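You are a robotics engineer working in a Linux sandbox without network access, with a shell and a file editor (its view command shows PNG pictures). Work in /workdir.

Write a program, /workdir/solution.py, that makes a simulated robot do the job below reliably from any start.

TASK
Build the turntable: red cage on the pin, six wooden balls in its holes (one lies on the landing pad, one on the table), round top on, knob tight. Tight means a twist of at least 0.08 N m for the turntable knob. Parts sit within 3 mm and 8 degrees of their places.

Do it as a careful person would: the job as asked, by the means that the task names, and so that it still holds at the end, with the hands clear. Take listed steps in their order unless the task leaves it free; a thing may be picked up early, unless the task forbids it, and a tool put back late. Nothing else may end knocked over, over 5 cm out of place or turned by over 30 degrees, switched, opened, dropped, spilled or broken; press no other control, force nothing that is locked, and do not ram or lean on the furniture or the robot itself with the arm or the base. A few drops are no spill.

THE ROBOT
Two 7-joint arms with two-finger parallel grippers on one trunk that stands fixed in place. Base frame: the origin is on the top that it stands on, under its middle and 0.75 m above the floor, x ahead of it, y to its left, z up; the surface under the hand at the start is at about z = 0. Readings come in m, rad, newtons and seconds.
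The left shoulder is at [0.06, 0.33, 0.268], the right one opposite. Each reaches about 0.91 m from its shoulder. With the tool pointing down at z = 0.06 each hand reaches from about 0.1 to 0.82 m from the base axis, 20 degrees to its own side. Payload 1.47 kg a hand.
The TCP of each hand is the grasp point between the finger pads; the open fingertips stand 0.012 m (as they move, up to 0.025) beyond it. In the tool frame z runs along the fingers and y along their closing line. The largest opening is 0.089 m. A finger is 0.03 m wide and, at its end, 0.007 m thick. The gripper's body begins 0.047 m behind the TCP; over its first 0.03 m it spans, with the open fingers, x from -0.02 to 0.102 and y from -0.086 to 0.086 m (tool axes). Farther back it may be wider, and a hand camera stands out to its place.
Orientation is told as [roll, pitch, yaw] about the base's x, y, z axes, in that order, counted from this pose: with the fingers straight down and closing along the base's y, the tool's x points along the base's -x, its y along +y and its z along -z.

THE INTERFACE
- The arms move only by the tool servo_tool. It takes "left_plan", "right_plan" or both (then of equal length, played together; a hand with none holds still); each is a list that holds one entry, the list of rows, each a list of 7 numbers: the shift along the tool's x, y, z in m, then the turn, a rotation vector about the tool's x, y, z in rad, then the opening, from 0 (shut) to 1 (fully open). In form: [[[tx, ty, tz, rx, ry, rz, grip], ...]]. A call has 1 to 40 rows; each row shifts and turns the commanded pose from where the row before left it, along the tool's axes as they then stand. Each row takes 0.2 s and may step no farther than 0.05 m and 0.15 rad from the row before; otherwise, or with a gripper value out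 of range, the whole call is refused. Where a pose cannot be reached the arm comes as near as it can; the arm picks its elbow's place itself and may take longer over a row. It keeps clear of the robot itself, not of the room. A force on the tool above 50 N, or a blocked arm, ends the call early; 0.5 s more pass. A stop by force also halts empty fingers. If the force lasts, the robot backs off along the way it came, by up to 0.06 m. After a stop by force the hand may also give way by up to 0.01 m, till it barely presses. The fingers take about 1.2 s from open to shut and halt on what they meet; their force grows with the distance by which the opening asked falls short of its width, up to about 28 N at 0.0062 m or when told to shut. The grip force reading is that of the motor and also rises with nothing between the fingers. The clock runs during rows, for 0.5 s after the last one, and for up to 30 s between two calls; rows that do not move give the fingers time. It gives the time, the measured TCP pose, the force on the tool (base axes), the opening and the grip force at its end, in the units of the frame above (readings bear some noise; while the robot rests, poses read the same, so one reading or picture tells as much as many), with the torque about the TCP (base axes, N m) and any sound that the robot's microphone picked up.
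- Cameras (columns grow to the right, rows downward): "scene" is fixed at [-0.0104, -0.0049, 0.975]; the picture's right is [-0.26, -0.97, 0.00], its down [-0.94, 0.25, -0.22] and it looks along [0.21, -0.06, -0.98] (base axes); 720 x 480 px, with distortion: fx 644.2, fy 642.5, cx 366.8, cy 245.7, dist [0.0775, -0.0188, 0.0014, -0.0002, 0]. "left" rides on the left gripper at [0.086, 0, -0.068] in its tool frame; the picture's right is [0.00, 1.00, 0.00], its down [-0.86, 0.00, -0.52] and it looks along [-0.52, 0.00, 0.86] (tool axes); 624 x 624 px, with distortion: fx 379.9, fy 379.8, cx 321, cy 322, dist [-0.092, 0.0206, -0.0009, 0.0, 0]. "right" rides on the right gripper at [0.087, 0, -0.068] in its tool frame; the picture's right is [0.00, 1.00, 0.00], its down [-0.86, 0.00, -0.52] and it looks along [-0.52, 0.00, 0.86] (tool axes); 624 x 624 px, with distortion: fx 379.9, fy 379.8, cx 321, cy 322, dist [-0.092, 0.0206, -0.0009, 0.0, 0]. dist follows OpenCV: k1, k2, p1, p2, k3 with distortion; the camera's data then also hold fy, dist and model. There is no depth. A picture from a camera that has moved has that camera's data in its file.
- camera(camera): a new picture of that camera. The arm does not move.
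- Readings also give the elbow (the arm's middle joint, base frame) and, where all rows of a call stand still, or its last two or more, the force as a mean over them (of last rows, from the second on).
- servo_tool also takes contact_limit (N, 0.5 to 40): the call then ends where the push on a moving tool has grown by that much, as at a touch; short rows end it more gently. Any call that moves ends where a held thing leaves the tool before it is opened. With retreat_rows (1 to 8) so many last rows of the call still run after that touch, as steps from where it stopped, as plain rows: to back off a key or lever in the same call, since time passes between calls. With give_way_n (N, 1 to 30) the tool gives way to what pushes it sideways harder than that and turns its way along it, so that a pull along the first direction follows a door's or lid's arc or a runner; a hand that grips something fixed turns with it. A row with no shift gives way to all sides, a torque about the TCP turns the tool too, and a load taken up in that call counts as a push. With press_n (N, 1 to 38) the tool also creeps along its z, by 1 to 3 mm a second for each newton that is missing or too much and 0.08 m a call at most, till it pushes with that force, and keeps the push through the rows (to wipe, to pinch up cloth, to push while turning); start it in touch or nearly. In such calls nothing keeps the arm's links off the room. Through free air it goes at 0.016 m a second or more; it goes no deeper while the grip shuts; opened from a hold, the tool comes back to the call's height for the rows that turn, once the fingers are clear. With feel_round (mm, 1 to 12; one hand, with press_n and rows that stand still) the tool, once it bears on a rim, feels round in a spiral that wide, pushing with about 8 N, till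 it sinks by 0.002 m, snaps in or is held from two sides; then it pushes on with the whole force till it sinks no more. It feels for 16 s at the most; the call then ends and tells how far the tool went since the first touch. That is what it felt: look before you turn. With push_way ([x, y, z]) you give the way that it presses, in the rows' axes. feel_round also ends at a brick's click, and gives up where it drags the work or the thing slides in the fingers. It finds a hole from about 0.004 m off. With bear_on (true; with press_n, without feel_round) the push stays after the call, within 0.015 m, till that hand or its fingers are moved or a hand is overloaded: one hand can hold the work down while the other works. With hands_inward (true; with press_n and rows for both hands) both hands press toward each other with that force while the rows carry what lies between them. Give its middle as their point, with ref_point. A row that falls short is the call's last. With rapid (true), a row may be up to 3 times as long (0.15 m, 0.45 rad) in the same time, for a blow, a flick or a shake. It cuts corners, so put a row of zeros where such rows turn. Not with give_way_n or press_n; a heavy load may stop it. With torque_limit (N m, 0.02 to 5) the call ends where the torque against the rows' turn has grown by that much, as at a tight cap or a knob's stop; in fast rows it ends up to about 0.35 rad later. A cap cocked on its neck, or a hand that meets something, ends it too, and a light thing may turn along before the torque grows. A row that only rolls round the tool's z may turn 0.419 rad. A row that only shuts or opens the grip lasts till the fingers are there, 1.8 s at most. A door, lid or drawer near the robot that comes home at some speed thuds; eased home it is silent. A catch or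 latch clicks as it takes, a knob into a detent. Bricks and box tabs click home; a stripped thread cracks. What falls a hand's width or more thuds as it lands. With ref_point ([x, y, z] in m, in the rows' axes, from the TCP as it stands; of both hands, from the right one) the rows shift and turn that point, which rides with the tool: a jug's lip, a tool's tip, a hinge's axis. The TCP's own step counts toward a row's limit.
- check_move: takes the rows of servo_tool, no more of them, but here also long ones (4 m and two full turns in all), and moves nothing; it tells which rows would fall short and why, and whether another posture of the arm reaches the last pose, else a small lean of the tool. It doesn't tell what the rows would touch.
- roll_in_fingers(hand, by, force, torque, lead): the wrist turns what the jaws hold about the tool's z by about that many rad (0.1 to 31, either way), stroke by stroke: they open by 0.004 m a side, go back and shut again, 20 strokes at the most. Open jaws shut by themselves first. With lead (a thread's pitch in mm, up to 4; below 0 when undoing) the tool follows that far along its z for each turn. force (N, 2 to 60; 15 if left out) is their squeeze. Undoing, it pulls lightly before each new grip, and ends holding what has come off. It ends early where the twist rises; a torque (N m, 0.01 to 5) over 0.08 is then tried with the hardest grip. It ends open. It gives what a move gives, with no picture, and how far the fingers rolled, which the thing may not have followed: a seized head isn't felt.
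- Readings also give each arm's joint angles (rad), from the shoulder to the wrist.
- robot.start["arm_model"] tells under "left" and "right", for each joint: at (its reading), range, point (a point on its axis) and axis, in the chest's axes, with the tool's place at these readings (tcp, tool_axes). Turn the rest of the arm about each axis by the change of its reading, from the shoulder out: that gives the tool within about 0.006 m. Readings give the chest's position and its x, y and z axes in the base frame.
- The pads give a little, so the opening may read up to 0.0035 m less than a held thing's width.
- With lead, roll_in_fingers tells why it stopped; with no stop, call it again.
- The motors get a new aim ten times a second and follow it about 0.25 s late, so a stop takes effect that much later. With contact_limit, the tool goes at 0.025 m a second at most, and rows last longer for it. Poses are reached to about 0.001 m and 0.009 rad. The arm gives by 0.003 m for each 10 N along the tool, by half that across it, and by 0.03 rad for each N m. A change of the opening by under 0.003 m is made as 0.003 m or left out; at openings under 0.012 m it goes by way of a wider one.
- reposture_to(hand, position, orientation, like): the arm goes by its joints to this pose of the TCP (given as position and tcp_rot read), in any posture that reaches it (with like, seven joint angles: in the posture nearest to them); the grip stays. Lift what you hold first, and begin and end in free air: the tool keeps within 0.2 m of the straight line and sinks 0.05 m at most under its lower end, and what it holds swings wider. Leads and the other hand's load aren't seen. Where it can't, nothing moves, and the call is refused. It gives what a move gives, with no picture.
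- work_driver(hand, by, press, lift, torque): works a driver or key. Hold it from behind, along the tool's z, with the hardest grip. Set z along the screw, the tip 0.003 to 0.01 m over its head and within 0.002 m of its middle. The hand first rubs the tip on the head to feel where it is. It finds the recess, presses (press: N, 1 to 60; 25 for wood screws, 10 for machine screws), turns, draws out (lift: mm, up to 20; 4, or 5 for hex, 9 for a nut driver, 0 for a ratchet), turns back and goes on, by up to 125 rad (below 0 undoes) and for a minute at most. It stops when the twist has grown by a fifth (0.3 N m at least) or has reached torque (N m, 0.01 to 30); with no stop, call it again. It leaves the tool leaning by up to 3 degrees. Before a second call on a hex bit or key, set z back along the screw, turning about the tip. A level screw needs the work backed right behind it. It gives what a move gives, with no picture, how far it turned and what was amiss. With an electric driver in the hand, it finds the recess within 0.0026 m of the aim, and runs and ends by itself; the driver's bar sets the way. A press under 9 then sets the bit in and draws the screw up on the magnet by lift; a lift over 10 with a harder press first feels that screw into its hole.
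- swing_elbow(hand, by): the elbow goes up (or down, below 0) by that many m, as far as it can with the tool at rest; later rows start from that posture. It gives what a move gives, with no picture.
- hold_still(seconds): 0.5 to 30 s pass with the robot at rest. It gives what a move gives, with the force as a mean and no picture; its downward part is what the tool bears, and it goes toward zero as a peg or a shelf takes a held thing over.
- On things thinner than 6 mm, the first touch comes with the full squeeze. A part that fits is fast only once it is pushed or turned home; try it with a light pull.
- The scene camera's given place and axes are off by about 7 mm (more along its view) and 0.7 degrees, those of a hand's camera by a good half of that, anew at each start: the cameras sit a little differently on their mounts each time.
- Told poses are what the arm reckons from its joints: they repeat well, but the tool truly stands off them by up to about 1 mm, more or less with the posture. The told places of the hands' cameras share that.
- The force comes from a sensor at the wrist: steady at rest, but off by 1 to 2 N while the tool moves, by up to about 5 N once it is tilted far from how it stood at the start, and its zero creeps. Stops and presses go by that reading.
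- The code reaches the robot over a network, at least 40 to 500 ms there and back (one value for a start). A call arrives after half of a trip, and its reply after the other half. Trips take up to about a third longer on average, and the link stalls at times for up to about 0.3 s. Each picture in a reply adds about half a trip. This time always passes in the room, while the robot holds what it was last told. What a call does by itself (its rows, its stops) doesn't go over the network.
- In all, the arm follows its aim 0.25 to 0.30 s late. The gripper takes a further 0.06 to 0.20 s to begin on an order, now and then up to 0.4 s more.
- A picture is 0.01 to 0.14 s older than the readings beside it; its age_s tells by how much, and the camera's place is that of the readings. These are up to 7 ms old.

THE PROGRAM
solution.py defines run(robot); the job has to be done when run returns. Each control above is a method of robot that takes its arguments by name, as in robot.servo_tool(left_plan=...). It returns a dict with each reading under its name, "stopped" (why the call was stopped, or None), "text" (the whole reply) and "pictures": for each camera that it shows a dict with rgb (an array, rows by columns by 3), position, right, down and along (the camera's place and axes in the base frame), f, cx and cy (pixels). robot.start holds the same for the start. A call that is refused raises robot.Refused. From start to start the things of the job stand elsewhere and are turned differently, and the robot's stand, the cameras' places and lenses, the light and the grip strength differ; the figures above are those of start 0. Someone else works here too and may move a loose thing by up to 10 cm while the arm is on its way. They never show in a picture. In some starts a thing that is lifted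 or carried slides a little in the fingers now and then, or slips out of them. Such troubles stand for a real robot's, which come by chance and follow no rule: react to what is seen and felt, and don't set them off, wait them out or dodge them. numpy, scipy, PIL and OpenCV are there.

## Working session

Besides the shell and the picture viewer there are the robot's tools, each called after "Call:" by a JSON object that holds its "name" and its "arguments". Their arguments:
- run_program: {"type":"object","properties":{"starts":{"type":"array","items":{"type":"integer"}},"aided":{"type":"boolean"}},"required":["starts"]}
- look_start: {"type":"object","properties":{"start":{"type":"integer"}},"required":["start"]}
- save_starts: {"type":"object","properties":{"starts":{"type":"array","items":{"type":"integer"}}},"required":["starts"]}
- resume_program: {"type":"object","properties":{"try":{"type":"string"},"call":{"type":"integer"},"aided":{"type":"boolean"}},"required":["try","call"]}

Start 0 reads:
time: 0.0
left_position: [0.3816, 0.0879, 0.2908]
left_tcp_rot: [0.0, 0.0, 0.0]
left_wrist_force: [0.0, 0.0, 0.0]
left_ft_torque: [0.0, 0.0, 0.0]
left_width: 0.0888
left_finger_force: 0.0
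left_joint angles: [0.644, -0.257, 0.002, 2.128, 0.0, 1.271, -2.496]
left_elbow: [0.0411, 0.344, 0.5651]
right_position: [0.3804, -0.2638, 0.3033]
right_tcp_rot: [0.0, -0.002, -0.002]
right_wrist_force: [0.0, 0.0, 0.0]
right_ft_torque: [0.0, 0.0, 0.0]
right_width: 0.0888
right_finger_force: 0.0
right_joint angles: [1.269, -0.798, -0.745, 2.276, -0.51, 1.517, -2.416]
right_elbow: [0.0392, -0.515, 0.5001]
chest position: [0.0001, 0.0, 0.2678]
chest axes: [[1.0, -0.0002, 0.0], [0.0002, 1.0, 0.0], [0.0, 0.0, 1.0]]
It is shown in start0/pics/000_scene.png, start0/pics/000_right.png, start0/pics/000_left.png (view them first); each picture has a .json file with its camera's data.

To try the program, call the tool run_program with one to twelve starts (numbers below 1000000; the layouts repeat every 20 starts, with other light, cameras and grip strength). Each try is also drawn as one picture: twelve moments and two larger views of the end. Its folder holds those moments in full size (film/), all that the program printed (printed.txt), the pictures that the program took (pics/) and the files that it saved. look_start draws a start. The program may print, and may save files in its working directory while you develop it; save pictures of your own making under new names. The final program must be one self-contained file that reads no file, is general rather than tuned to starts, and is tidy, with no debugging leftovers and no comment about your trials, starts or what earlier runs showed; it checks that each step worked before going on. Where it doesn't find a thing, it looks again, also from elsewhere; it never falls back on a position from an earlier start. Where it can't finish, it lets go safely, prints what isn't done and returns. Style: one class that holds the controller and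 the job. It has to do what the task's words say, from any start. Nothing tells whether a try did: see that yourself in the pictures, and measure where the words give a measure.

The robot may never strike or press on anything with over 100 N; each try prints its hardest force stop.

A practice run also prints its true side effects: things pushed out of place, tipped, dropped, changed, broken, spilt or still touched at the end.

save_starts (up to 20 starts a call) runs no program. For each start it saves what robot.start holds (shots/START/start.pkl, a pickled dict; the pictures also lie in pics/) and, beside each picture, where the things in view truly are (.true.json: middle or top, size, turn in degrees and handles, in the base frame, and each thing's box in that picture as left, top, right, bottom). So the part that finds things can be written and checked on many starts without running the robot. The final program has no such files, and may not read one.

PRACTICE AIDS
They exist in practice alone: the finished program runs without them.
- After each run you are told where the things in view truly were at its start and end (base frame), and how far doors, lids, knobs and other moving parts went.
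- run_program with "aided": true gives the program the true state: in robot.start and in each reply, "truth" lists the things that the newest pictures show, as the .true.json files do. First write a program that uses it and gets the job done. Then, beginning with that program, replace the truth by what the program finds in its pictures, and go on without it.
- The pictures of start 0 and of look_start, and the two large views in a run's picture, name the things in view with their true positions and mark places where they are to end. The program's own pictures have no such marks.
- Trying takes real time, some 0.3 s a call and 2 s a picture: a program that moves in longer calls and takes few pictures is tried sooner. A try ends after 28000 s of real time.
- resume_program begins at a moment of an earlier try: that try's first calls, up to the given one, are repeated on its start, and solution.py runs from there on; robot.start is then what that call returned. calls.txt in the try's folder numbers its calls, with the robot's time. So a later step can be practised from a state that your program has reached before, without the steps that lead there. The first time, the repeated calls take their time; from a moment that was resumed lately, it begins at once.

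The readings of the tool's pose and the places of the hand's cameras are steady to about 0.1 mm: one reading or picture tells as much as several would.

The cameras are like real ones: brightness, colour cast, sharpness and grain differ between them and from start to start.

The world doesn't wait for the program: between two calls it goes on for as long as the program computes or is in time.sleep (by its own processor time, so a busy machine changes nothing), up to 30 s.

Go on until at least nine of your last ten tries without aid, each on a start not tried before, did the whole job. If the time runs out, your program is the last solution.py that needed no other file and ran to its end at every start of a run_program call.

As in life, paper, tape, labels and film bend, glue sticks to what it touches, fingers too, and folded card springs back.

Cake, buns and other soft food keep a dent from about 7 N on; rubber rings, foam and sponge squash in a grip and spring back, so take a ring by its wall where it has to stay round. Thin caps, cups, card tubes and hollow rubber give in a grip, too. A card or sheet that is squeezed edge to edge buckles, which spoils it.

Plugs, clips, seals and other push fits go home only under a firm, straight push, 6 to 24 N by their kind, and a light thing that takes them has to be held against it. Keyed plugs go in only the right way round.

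```bash
cd /workdir && ls -laR . | head -50 && cat start0/pics/*.json; nproc; free -g; python3 -c "import cv2, scipy, numpy; print(cv2.__version__, scipy.__version__, numpy.__version__)"
```

```text
.:
total 16
drwxr-xr-x  4 agent agent 4096 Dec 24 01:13 .
drwxr-xr-x 22 root  root  4096 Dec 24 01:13 ..
drwxr-xr-x  2 agent agent 4096 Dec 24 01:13 pics
drwxr-xr-x  3 agent agent 4096 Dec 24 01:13 start0

./pics:
total 8
drwxr-xr-x 2 agent agent 4096 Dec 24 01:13 .
drwxr-xr-x 4 agent agent 4096 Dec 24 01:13 ..

./start0:
total 12
drwxr-xr-x 3 agent agent 4096 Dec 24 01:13 .
drwxr-xr-x 4 agent agent 4096 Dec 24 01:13 ..
drwxr-xr-x 2 agent agent 4096 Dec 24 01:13 pics

./start0/pics:
total 1432
drwxr-xr-x 2 agent agent   4096 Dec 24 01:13 .
drwxr-xr-x 3 agent agent   4096 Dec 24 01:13 ..
-rw-r--r-- 1 agent agent    263 Jan  1  1970 000_left.json
-rw-r--r-- 1 agent agent 448713 Jan  1  1970 000_left.png
-rw-r--r-- 1 agent agent    273 Jan  1  1970 000_right.json
-rw-r--r-- 1 agent agent 483825 Jan  1  1970 000_right.png
-rw-r--r-- 1 agent agent    278 Jan  1  1970 000_scene.json
-rw-r--r-- 1 agent agent 507033 Jan  1  1970 000_scene.png
{"position": [0.2958, 0.087, 0.3588], "right": [0.002, 1.0, 0.0001], "down": [0.856, -0.0018, 0.517], "along": [0.517, -0.001, -0.856], "f": 379.9, "cx": 321.0, "cy": 322.0, "fy": 379.8, "dist": [-0.092, 0.0206, -0.0009, 0.0, 0], "model": "radial", "age_s": 0.02}{"position": [0.2933, -0.2635, 0.3713], "right": [0.0032, 1.0, -0.0008], "down": [0.8551, -0.0022, 0.5185], "along": [0.5185, -0.0023, -0.8551], "f": 379.9, "cx": 321.0, "cy": 322.0, "fy": 379.8, "dist": [-0.092, 0.0206, -0.0009, 0.0, 0], "model": "radial", "age_s": 0.038}{"position": [-0.0104, -0.0049, 0.975], "right": [-0.2595, -0.9657, 0.0], "down": [-0.942, 0.2531, -0.2205], "along":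 [0.2129, -0.0572, -0.9754], "f": 644.2, "cx": 366.8, "cy": 245.7, "fy": 642.5, "dist": [0.0775, -0.0188, 0.0014, -0.0002, 0], "model": "radial", "age_s": 0.044}2
               total        used        free      shared  buff/cache   available
Mem:               3           0           3           0           0           3
Swap:              0           0           0
4.12.0 1.16.1 2.3.5
```

View /workdir/start0/pics/000_scene.png

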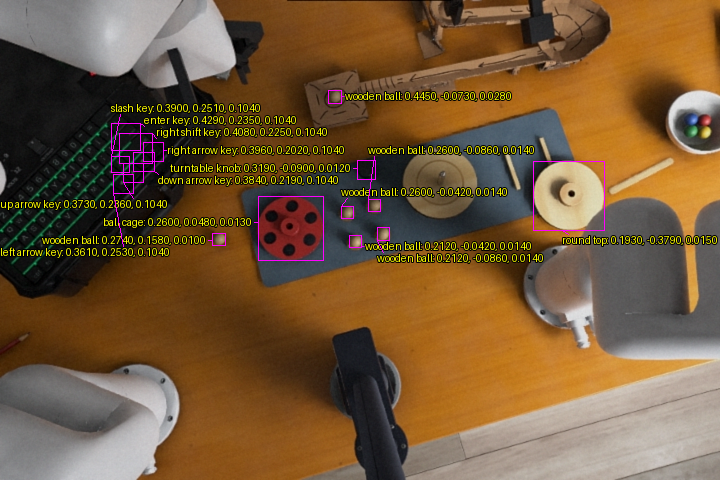

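View /workdir/start0/pics/000_right.png

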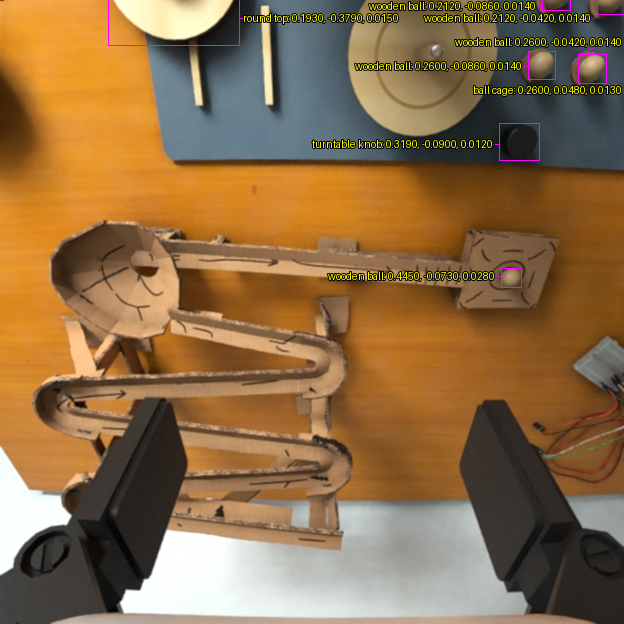

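View /workdir/start0/pics/000_left.png

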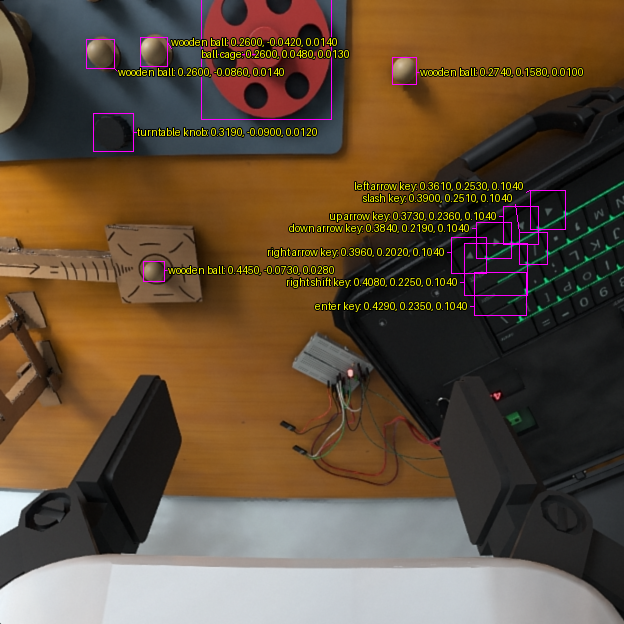

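Call:
{"name": "save_starts", "arguments": {"starts": [0,1,2,3,4,5,6,7,8,9,10,11,12,13,14,15,16,17,18,19]}}

```text
shots/0: start.pkl, pics/000_scene.true.json, pics/000_right.true.json, pics/000_left.true.json
shots/1: start.pkl, pics/000_scene.true.json, pics/000_right.true.json, pics/000_left.true.json
shots/2: start.pkl, pics/000_scene.true.json, pics/000_right.true.json, pics/000_left.true.json
shots/3: start.pkl, pics/000_scene.true.json, pics/000_right.true.json, pics/000_left.true.json
shots/4: start.pkl, pics/000_scene.true.json, pics/000_right.true.json, pics/000_left.true.json
shots/5: start.pkl, pics/000_scene.true.json, pics/000_right.true.json, pics/000_left.true.json
shots/6: start.pkl, pics/000_scene.true.json, pics/000_right.true.json, pics/000_left.true.json
shots/7: start.pkl, pics/000_scene.true.json, pics/000_right.true.json, pics/000_left.true.json
shots/8: start.pkl, pics/000_scene.true.json, pics/000_right.true.json, pics/000_left.true.json
shots/9: start.pkl, pics/000_scene.true.json, pics/000_right.true.json, pics/000_left.true.json
shots/10: start.pkl, pics/000_scene.true.json, pics/000_right.true.json, pics/000_left.true.json
shots/11: start.pkl, pics/000_scene.true.json, pics/000_right.true.json, pics/000_left.true.json
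shots/12: start.pkl, pics/000_scene.true.json, pics/000_right.true.json, pics/000_left.true.json
shots/13: start.pkl, pics/000_scene.true.json, pics/000_right.true.json, pics/000_left.true.json
shots/14: start.pkl, pics/000_scene.true.json, pics/000_right.true.json, pics/000_left.true.json
shots/15: start.pkl, pics/000_scene.true.json, pics/000_right.true.json, pics/000_left.true.json
shots/16: start.pkl, pics/000_scene.true.json, pics/000_right.true.json, pics/000_left.true.json
shots/17: start.pkl, pics/000_scene.true.json, pics/000_right.true.json, pics/000_left.true.json
shots/18: start.pkl, pics/000_scene.true.json, pics/000_right.true.json, pics/000_left.true.json
shots/19: start.pkl, pics/000_scene.true.json, pics/000_right.true.json, pics/000_left.true.json
```

Call:
{"name": "look_start", "arguments": {"start": 1}}

```text
time: 0.0
left_position: [0.4163, 0.2016, 0.2666]
left_tcp_rot: [0.0, 0.0, 0.0]
left_wrist_force: [0.0, 0.0, 0.0]
left_ft_torque: [0.0, 0.0, 0.0]
left_width: 0.0888
left_finger_force: 0.1
left_joint angles: [0.661, -0.342, -0.278, 2.26, -0.098, 1.213, -2.709]
left_elbow: [0.029, 0.3728, 0.5609]
right_position: [0.3727, -0.121, 0.3005]
right_tcp_rot: [0.002, -0.002, 0.002]
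right_wrist_force: [0.0, 0.0, 0.0]
right_ft_torque: [0.0, 0.0, 0.0]
right_width: 0.0888
right_finger_force: 0.1
right_joint angles: [0.998, -0.377, -0.344, 2.183, -0.127, 1.312, -2.435]
right_elbow: [0.0411, -0.3909, 0.5591]
chest position: [0.0001, -0.0, 0.268]
chest axes: [[1.0, 0.0, 0.0], [0.0, 1.0, 0.0], [0.0, 0.0, 1.0]]
pictures: runs/002_start1/pics/000_scene.png, runs/002_start1/pics/000_right.png, runs/002_start1/pics/000_left.png
```

```bash
cd /workdir && ls shots/0 shots/0/pics && python3 -c "
import json,pickle
print(json.dumps(json.load(open('shots/0/pics/000_scene.true.json'))))
print(json.dumps(json.load(open('shots/0/pics/000_right.true.json'))))
s=pickle.load(open('shots/0/start.pkl','rb'))
for k,v in s.items():
    if k!='pictures': print(k,':',v)
for k,v in s['pictures'].items():
    print(k,{a:(b if a!='rgb' else b.shape) for a,b in v.items()})
"
```

```text
shots/0:
pics
start.pkl

shots/0/pics:
000_left.json
000_left.png
000_left.true.json
000_right.json
000_right.png
000_right.true.json
000_scene.json
000_scene.png
000_scene.true.json
{"time_s": 0.0, "things": [{"name": "ball cage", "centre": [0.26, 0.048, 0.013], "size": [0.1, 0.1, 0.018], "yaw": -78.0, "tilt": 0, "foot_top_z": [0.004, 0.022], "box": [258, 196, 323, 260]}, {"name": "wooden ball", "centre": [0.212, -0.042, 0.014], "size": [0.019, 0.019, 0.019], "yaw": -90.0, "tilt": 101, "foot_top_z": [0.001, 0.027], "box": [349, 235, 361, 247]}, {"name": "wooden ball", "centre": [0.212, -0.086, 0.014], "size": [0.019, 0.019, 0.019], "yaw": -90.0, "tilt": 79, "foot_top_z": [0.0, 0.028], "box": [377, 227, 389, 240]}, {"name": "wooden ball", "centre": [0.26, -0.042, 0.014], "size": [0.019, 0.019, 0.019], "yaw": 90.0, "tilt": 114, "foot_top_z": [0.0, 0.028], "box": [341, 206, 353, 218]}, {"name": "wooden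 ball", "centre": [0.26, -0.086, 0.014], "size": [0.019, 0.019, 0.019], "yaw": 90.0, "tilt": 166, "foot_top_z": [0.002, 0.027], "box": [368, 199, 380, 211]}, {"name": "wooden ball", "centre": [0.445, -0.073, 0.028], "size": [0.019, 0.019, 0.019], "yaw": -92.0, "tilt": 61, "foot_top_z": [0.012, 0.044], "box": [328, 90, 341, 103]}, {"name": "wooden ball", "centre": [0.274, 0.158, 0.01], "size": [0.019, 0.019, 0.019], "yaw": 93.0, "tilt": 98, "foot_top_z": [-0.004, 0.023], "box": [212, 233, 225, 245]}, {"name": "round top", "centre": [0.193, -0.379, 0.015], "size": [0.108, 0.108, 0.018], "yaw": 178.0, "tilt": 7, "foot_top_z": [-0.001, 0.032], "box": [533, 161, 604, 230]}, {"name": "turntable knob", "centre": [0.319, -0.09, 0.012], "size": [0.028, 0.028, 0.016], "yaw": -23.0, "tilt": 0, "foot_top_z": [0.004, 0.02], "box": [357, 160, 375, 179]}, {"name": "right arrow key", "centre": [0.396, 0.202, 0.104], "handles": [[0.396, 0.202, 0.106]], "moves": "slides", "axis": [0.0, 0.0, -1.0], "now": -0.0, "shut_open": [0.0, 0.002], "box": [143, 142, 163, 161]}, {"name": "down arrow key", "centre": [0.384, 0.219, 0.104], "handles": [[0.384, 0.219, 0.106]], "moves": "slides", "axis": [0.0, 0.0, -1.0], "now": -0.0, "shut_open": [0.0, 0.002], "box": [133, 152, 154, 171]}, {"name": "right shift key", "centre": [0.408, 0.225, 0.104], "handles": [[0.408, 0.225, 0.106]], "moves": "slides", "axis": [0.0, 0.0, -1.0], "now": -0.0, "shut_open": [0.0, 0.002], "box": [119, 133, 152, 163]}, {"name": "up arrow key", "centre": [0.373, 0.236, 0.104], "handles": [[0.373, 0.236, 0.106]], "moves": "slides", "axis": [0.0, 0.0, -1.0], "now": -0.0, "shut_open": [0.0, 0.002], "box": [123, 163, 143, 182]}, {"name": "enter key", "centre": [0.429, 0.235, 0.104], "handles": [[0.429, 0.235, 0.106]], "moves": "slides",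 "axis": [0.0, 0.0, -1.0], "now": -0.0, "shut_open": [0.0, 0.002], "box": [111, 123, 140, 150]}, {"name": "slash key", "centre": [0.39, 0.251, 0.104], "handles": [[0.39, 0.251, 0.106]], "moves": "slides", "axis": [0.0, 0.0, -1.0], "now": -0.0, "shut_open": [0.0, 0.002], "box": [111, 156, 129, 172]}, {"name": "left arrow key", "centre": [0.361, 0.253, 0.104], "handles": [[0.361, 0.253, 0.106]], "moves": "slides", "axis": [0.0, 0.0, -1.0], "now": -0.0, "shut_open": [0.0, 0.002], "box": [113, 174, 133, 193]}]}
{"time_s": 0.0, "things": [{"name": "ball cage", "centre": [0.26, 0.048, 0.013], "size": [0.1, 0.1, 0.018], "yaw": -78.0, "tilt": 0, "foot_top_z": [0.004, 0.022], "box": [625, 46, 649, 135]}, {"name": "wooden ball", "centre": [0.212, -0.042, 0.014], "size": [0.019, 0.019, 0.019], "yaw": -90.0, "tilt": 101, "foot_top_z": [0.001, 0.027], "box": [597, -2, 625, 14]}, {"name": "wooden ball", "centre": [0.212, -0.086, 0.014], "size": [0.019, 0.019, 0.019], "yaw": -90.0, "tilt": 79, "foot_top_z": [0.0, 0.028], "box": [542, -5, 570, 10]}, {"name": "wooden ball", "centre": [0.26, -0.042, 0.014], "size": [0.019, 0.019, 0.019], "yaw": 90.0, "tilt": 114, "foot_top_z": [0.0, 0.028], "box": [578, 54, 606, 83]}, {"name": "wooden ball", "centre": [0.26, -0.086, 0.014], "size": [0.019, 0.019, 0.019], "yaw": 90.0, "tilt": 166, "foot_top_z": [0.002, 0.027], "box": [528, 51, 555, 79]}, {"name": "wooden ball", "centre": [0.445, -0.073, 0.028], "size": [0.019, 0.019, 0.019], "yaw": -92.0, "tilt": 61, "foot_top_z": [0.012, 0.044], "box": [501, 268, 521, 287]}, {"name": "wooden ball", "centre": [0.274, 0.158, 0.01], "size": [0.019, 0.019, 0.019], "yaw": 93.0, "tilt": 98, "foot_top_z": [-0.004, 0.023]}, {"name": "round top", "centre": [0.193, -0.379, 0.015], "size": [0.108, 0.108, 0.018], "yaw":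 178.0, "tilt": 7, "foot_top_z": [-0.001, 0.032], "box": [108, -10, 239, 45]}, {"name": "turntable knob", "centre": [0.319, -0.09, 0.012], "size": [0.028, 0.028, 0.016], "yaw": -23.0, "tilt": 0, "foot_top_z": [0.004, 0.02], "box": [499, 123, 539, 160]}, {"name": "right arrow key", "centre": [0.396, 0.202, 0.104], "handles": [[0.396, 0.202, 0.106]], "moves": "slides", "axis": [0.0, 0.0, -1.0], "now": -0.0, "shut_open": [0.0, 0.002]}, {"name": "down arrow key", "centre": [0.384, 0.219, 0.104], "handles": [[0.384, 0.219, 0.106]], "moves": "slides", "axis": [0.0, 0.0, -1.0], "now": -0.0, "shut_open": [0.0, 0.002]}, {"name": "right shift key", "centre": [0.408, 0.225, 0.104], "handles": [[0.408, 0.225, 0.106]], "moves": "slides", "axis": [0.0, 0.0, -1.0], "now": -0.0, "shut_open": [0.0, 0.002]}, {"name": "up arrow key", "centre": [0.373, 0.236, 0.104], "handles": [[0.373, 0.236, 0.106]], "moves": "slides", "axis": [0.0, 0.0, -1.0], "now": -0.0, "shut_open": [0.0, 0.002]}, {"name": "enter key", "centre": [0.429, 0.235, 0.104], "handles": [[0.429, 0.235, 0.106]], "moves": "slides", "axis": [0.0, 0.0, -1.0], "now": -0.0, "shut_open": [0.0, 0.002]}, {"name": "slash key", "centre": [0.39, 0.251, 0.104], "handles": [[0.39, 0.251, 0.106]], "moves": "slides", "axis": [0.0, 0.0, -1.0], "now": -0.0, "shut_open": [0.0, 0.002]}, {"name": "left arrow key", "centre": [0.361, 0.253, 0.104], "handles": [[0.361, 0.253, 0.106]], "moves": "slides", "axis": [0.0, 0.0, -1.0], "now": -0.0, "shut_open": [0.0, 0.002]}]}
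stopped : None
text : time: 0.0
left_position: [0.3816, 0.0879, 0.2908]
left_tcp_rot: [0.0, 0.0, 0.0]
left_wrist_force: [0.0, 0.0, 0.0]
left_ft_torque: [0.0, 0.0, 0.0]
left_width: 0.0888
left_finger_force: 0.0
left_joint angles: [0.644, -0.257, 0.002, 2.128, 0.0, 1.271, -2.496]
left_elbow: [0.0411, 0.344, 0.5651]
right_position: [0.3804, -0.2638, 0.3033]
right_tcp_rot: [0.0, -0.002, -0.002]
right_wrist_force: [0.0, 0.0, 0.0]
right_ft_torque: [0.0, 0.0, 0.0]
right_width: 0.0888
right_finger_force: 0.0
right_joint angles: [1.269, -0.798, -0.745, 2.276, -0.51, 1.517, -2.416]
right_elbow: [0.0392, -0.515, 0.5001]
chest position: [0.0001, 0.0, 0.2678]
chest axes: [[1.0, -0.0002, 0.0], [0.0002, 1.0, 0.0], [0.0, 0.0, 1.0]]
time : 0.0
left_position : [0.3816, 0.0879, 0.2908]
left_tcp_rot : [0.0, 0.0, 0.0]
left_wrist_force : [0.0, 0.0, 0.0]
left_ft_torque : [0.0, 0.0, 0.0]
left_width : 0.0888
left_finger_force : 0.0
left_joint angles : [0.644, -0.257, 0.002, 2.128, 0.0, 1.271, -2.496]
left_elbow : [0.0411, 0.344, 0.5651]
right_position : [0.3804, -0.2638, 0.3033]
right_tcp_rot : [0.0, -0.002, -0.002]
right_wrist_force : [0.0, 0.0, 0.0]
right_ft_torque : [0.0, 0.0, 0.0]
right_width : 0.0888
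right_finger_force : 0.0
right_joint angles : [1.269, -0.798, -0.745, 2.276, -0.51, 1.517, -2.416]
right_elbow : [0.0392, -0.515, 0.5001]
chest position : [0.0001, 0.0, 0.2678]
chest axes : [[1.0, -0.0002, 0.0], [0.0002, 1.0, 0.0], [0.0, 0.0, 1.0]]
arm_model : {'left': {'at': [0.64403, -0.25639, 0.00087, 2.12703, 0.00017, 1.27095, -2.49669], 'range': [[-3.05433, 3.05433], [-2.02458, 2.05949], [-3.05433, 3.05433], [-0.05236, 3.15905], [-3.05433, 3.05433], [-1.65806, 3.10669], [-3.05433, 3.05433]], 'point': [[0.06, 0.33, 0.0], [0.06, 0.33, 0.0], [0.0006, 0.3746, 0.2835], [0.0412, 0.3441, 0.2968], [0.321, 0.1336, 0.2696], [0.321, 0.1336, 0.2696], [0.3817, 0.088, 0.1726]], 'axis': [[0.0, 0.0, -1.0], [0.6004, 0.7997, 0.0], [0.2028, -0.1522, -0.9673], [0.6011, 0.7992, 0.0002], [-0.7635, 0.5742, 0.2955], [0.6011, 0.7992, 0.0001], [0.0, -0.0001, 1.0]], 'slides': [False, False, False, False, False, False, False], 'tcp': [0.3817, 0.088, 0.0228], 'tool_axes': [[-1.0, -0.0001, 0.0], [-0.0001, 1.0, 0.0001], [0.0, 0.0001, -1.0]]}, 'right': {'at': [1.26833, -0.79727, -0.74508, 2.27608, -0.50911, 1.51739, -2.41519], 'range': [[-3.05433, 3.05433], [-2.02458, 2.05949], [-3.05433, 3.05433], [-0.05236, 3.15905], [-3.05433, 3.05433], [-1.65806, 3.10669], [-3.05433, 3.05433]], 'point': [[0.06, -0.33, 0.0], [0.06, -0.33, 0.0], [-0.0024, -0.5301, 0.2047], [0.0396, -0.515, 0.2323], [0.3232, -0.314, 0.282], [0.3232, -0.314, 0.282], [0.3803, -0.2637, 0.1851]], 'axis': [[0.0, 0.0, 1.0], [-0.9546, 0.2979, 0.0], [-0.2131, -0.683, 0.6986], [-0.5605, 0.6712, 0.4852], [0.7475, 0.6622, -0.0525], [-0.6632, 0.7485, -0.0018], [0.0019, -0.0008, -1.0]], 'slides': [False, False, False, False, False, False, False], 'tcp': [0.3806, -0.2638, 0.0353], 'tool_axes': [[-1.0, 0.0013, -0.0019], [0.0013, 1.0, -0.0008],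 [0.0019, -0.0008, -1.0]]}}
scene {'position': array([-0.0104, -0.0049,  0.975 ]), 'right': array([-0.2595, -0.9657,  0.    ]), 'down': array([-0.942 ,  0.2531, -0.2205]), 'along': array([ 0.2129, -0.0572, -0.9754]), 'f': 644.2, 'cx': 366.8, 'cy': 245.7, 'fy': 642.5, 'dist': array([ 0.0775, -0.0188,  0.0014, -0.0002,  0.    ]), 'model': 'radial', 'age_s': 0.044, 'rgb': (480, 720, 3)}
right {'position': array([ 0.2933, -0.2635,  0.3713]), 'right': array([ 3.2e-03,  1.0e+00, -8.0e-04]), 'down': array([ 0.8551, -0.0022,  0.5185]), 'along': array([ 0.5185, -0.0023, -0.8551]), 'f': 379.9, 'cx': 321.0, 'cy': 322.0, 'fy': 379.8, 'dist': array([-0.092 ,  0.0206, -0.0009,  0.    ,  0.    ]), 'model': 'radial', 'age_s': 0.038, 'rgb': (624, 624, 3)}
left {'position': array([0.2958, 0.087 , 0.3588]), 'right': array([2.e-03, 1.e+00, 1.e-04]), 'down': array([ 0.856 , -0.0018,  0.517 ]), 'along': array([ 0.517, -0.001, -0.856]), 'f': 379.9, 'cx': 321.0, 'cy': 322.0, 'fy': 379.8, 'dist': array([-0.092 ,  0.0206, -0.0009,  0.    ,  0.    ]), 'model': 'radial', 'age_s': 0.02, 'rgb': (624, 624, 3)}
```

```bash
cd /workdir && mkdir -p my && python3 -c "
import pickle,cv2,numpy as np
ims=[pickle.load(open(f'shots/{i}/start.pkl','rb'))['pictures']['scene']['rgb'][:,:,::-1].copy() for i in range(20)]
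print([i.shape for i in ims])
for i,im in enumerate(ims): cv2.putText(im,str(i),(10,470),0,1,(0,255,0),2)
for k in range(0,20,4):
    m=np.vstack([np.hstack(ims[k:k+2]),np.hstack(ims[k+2:k+4])])
    cv2.imwrite(f'my/scenes{k}.png',m)
"
```

```text
[(480, 720, 3), (480, 720, 3), (480, 720, 3), (480, 720, 3), (480, 720, 3), (480, 720, 3), (480, 720, 3), (480, 720, 3), (480, 720, 3), (480, 720, 3), (480, 720, 3), (480, 720, 3), (480, 720, 3), (480, 720, 3), (480, 720, 3), (480, 720, 3), (480, 720, 3), (480, 720, 3), (480, 720, 3), (480, 720, 3)]
```

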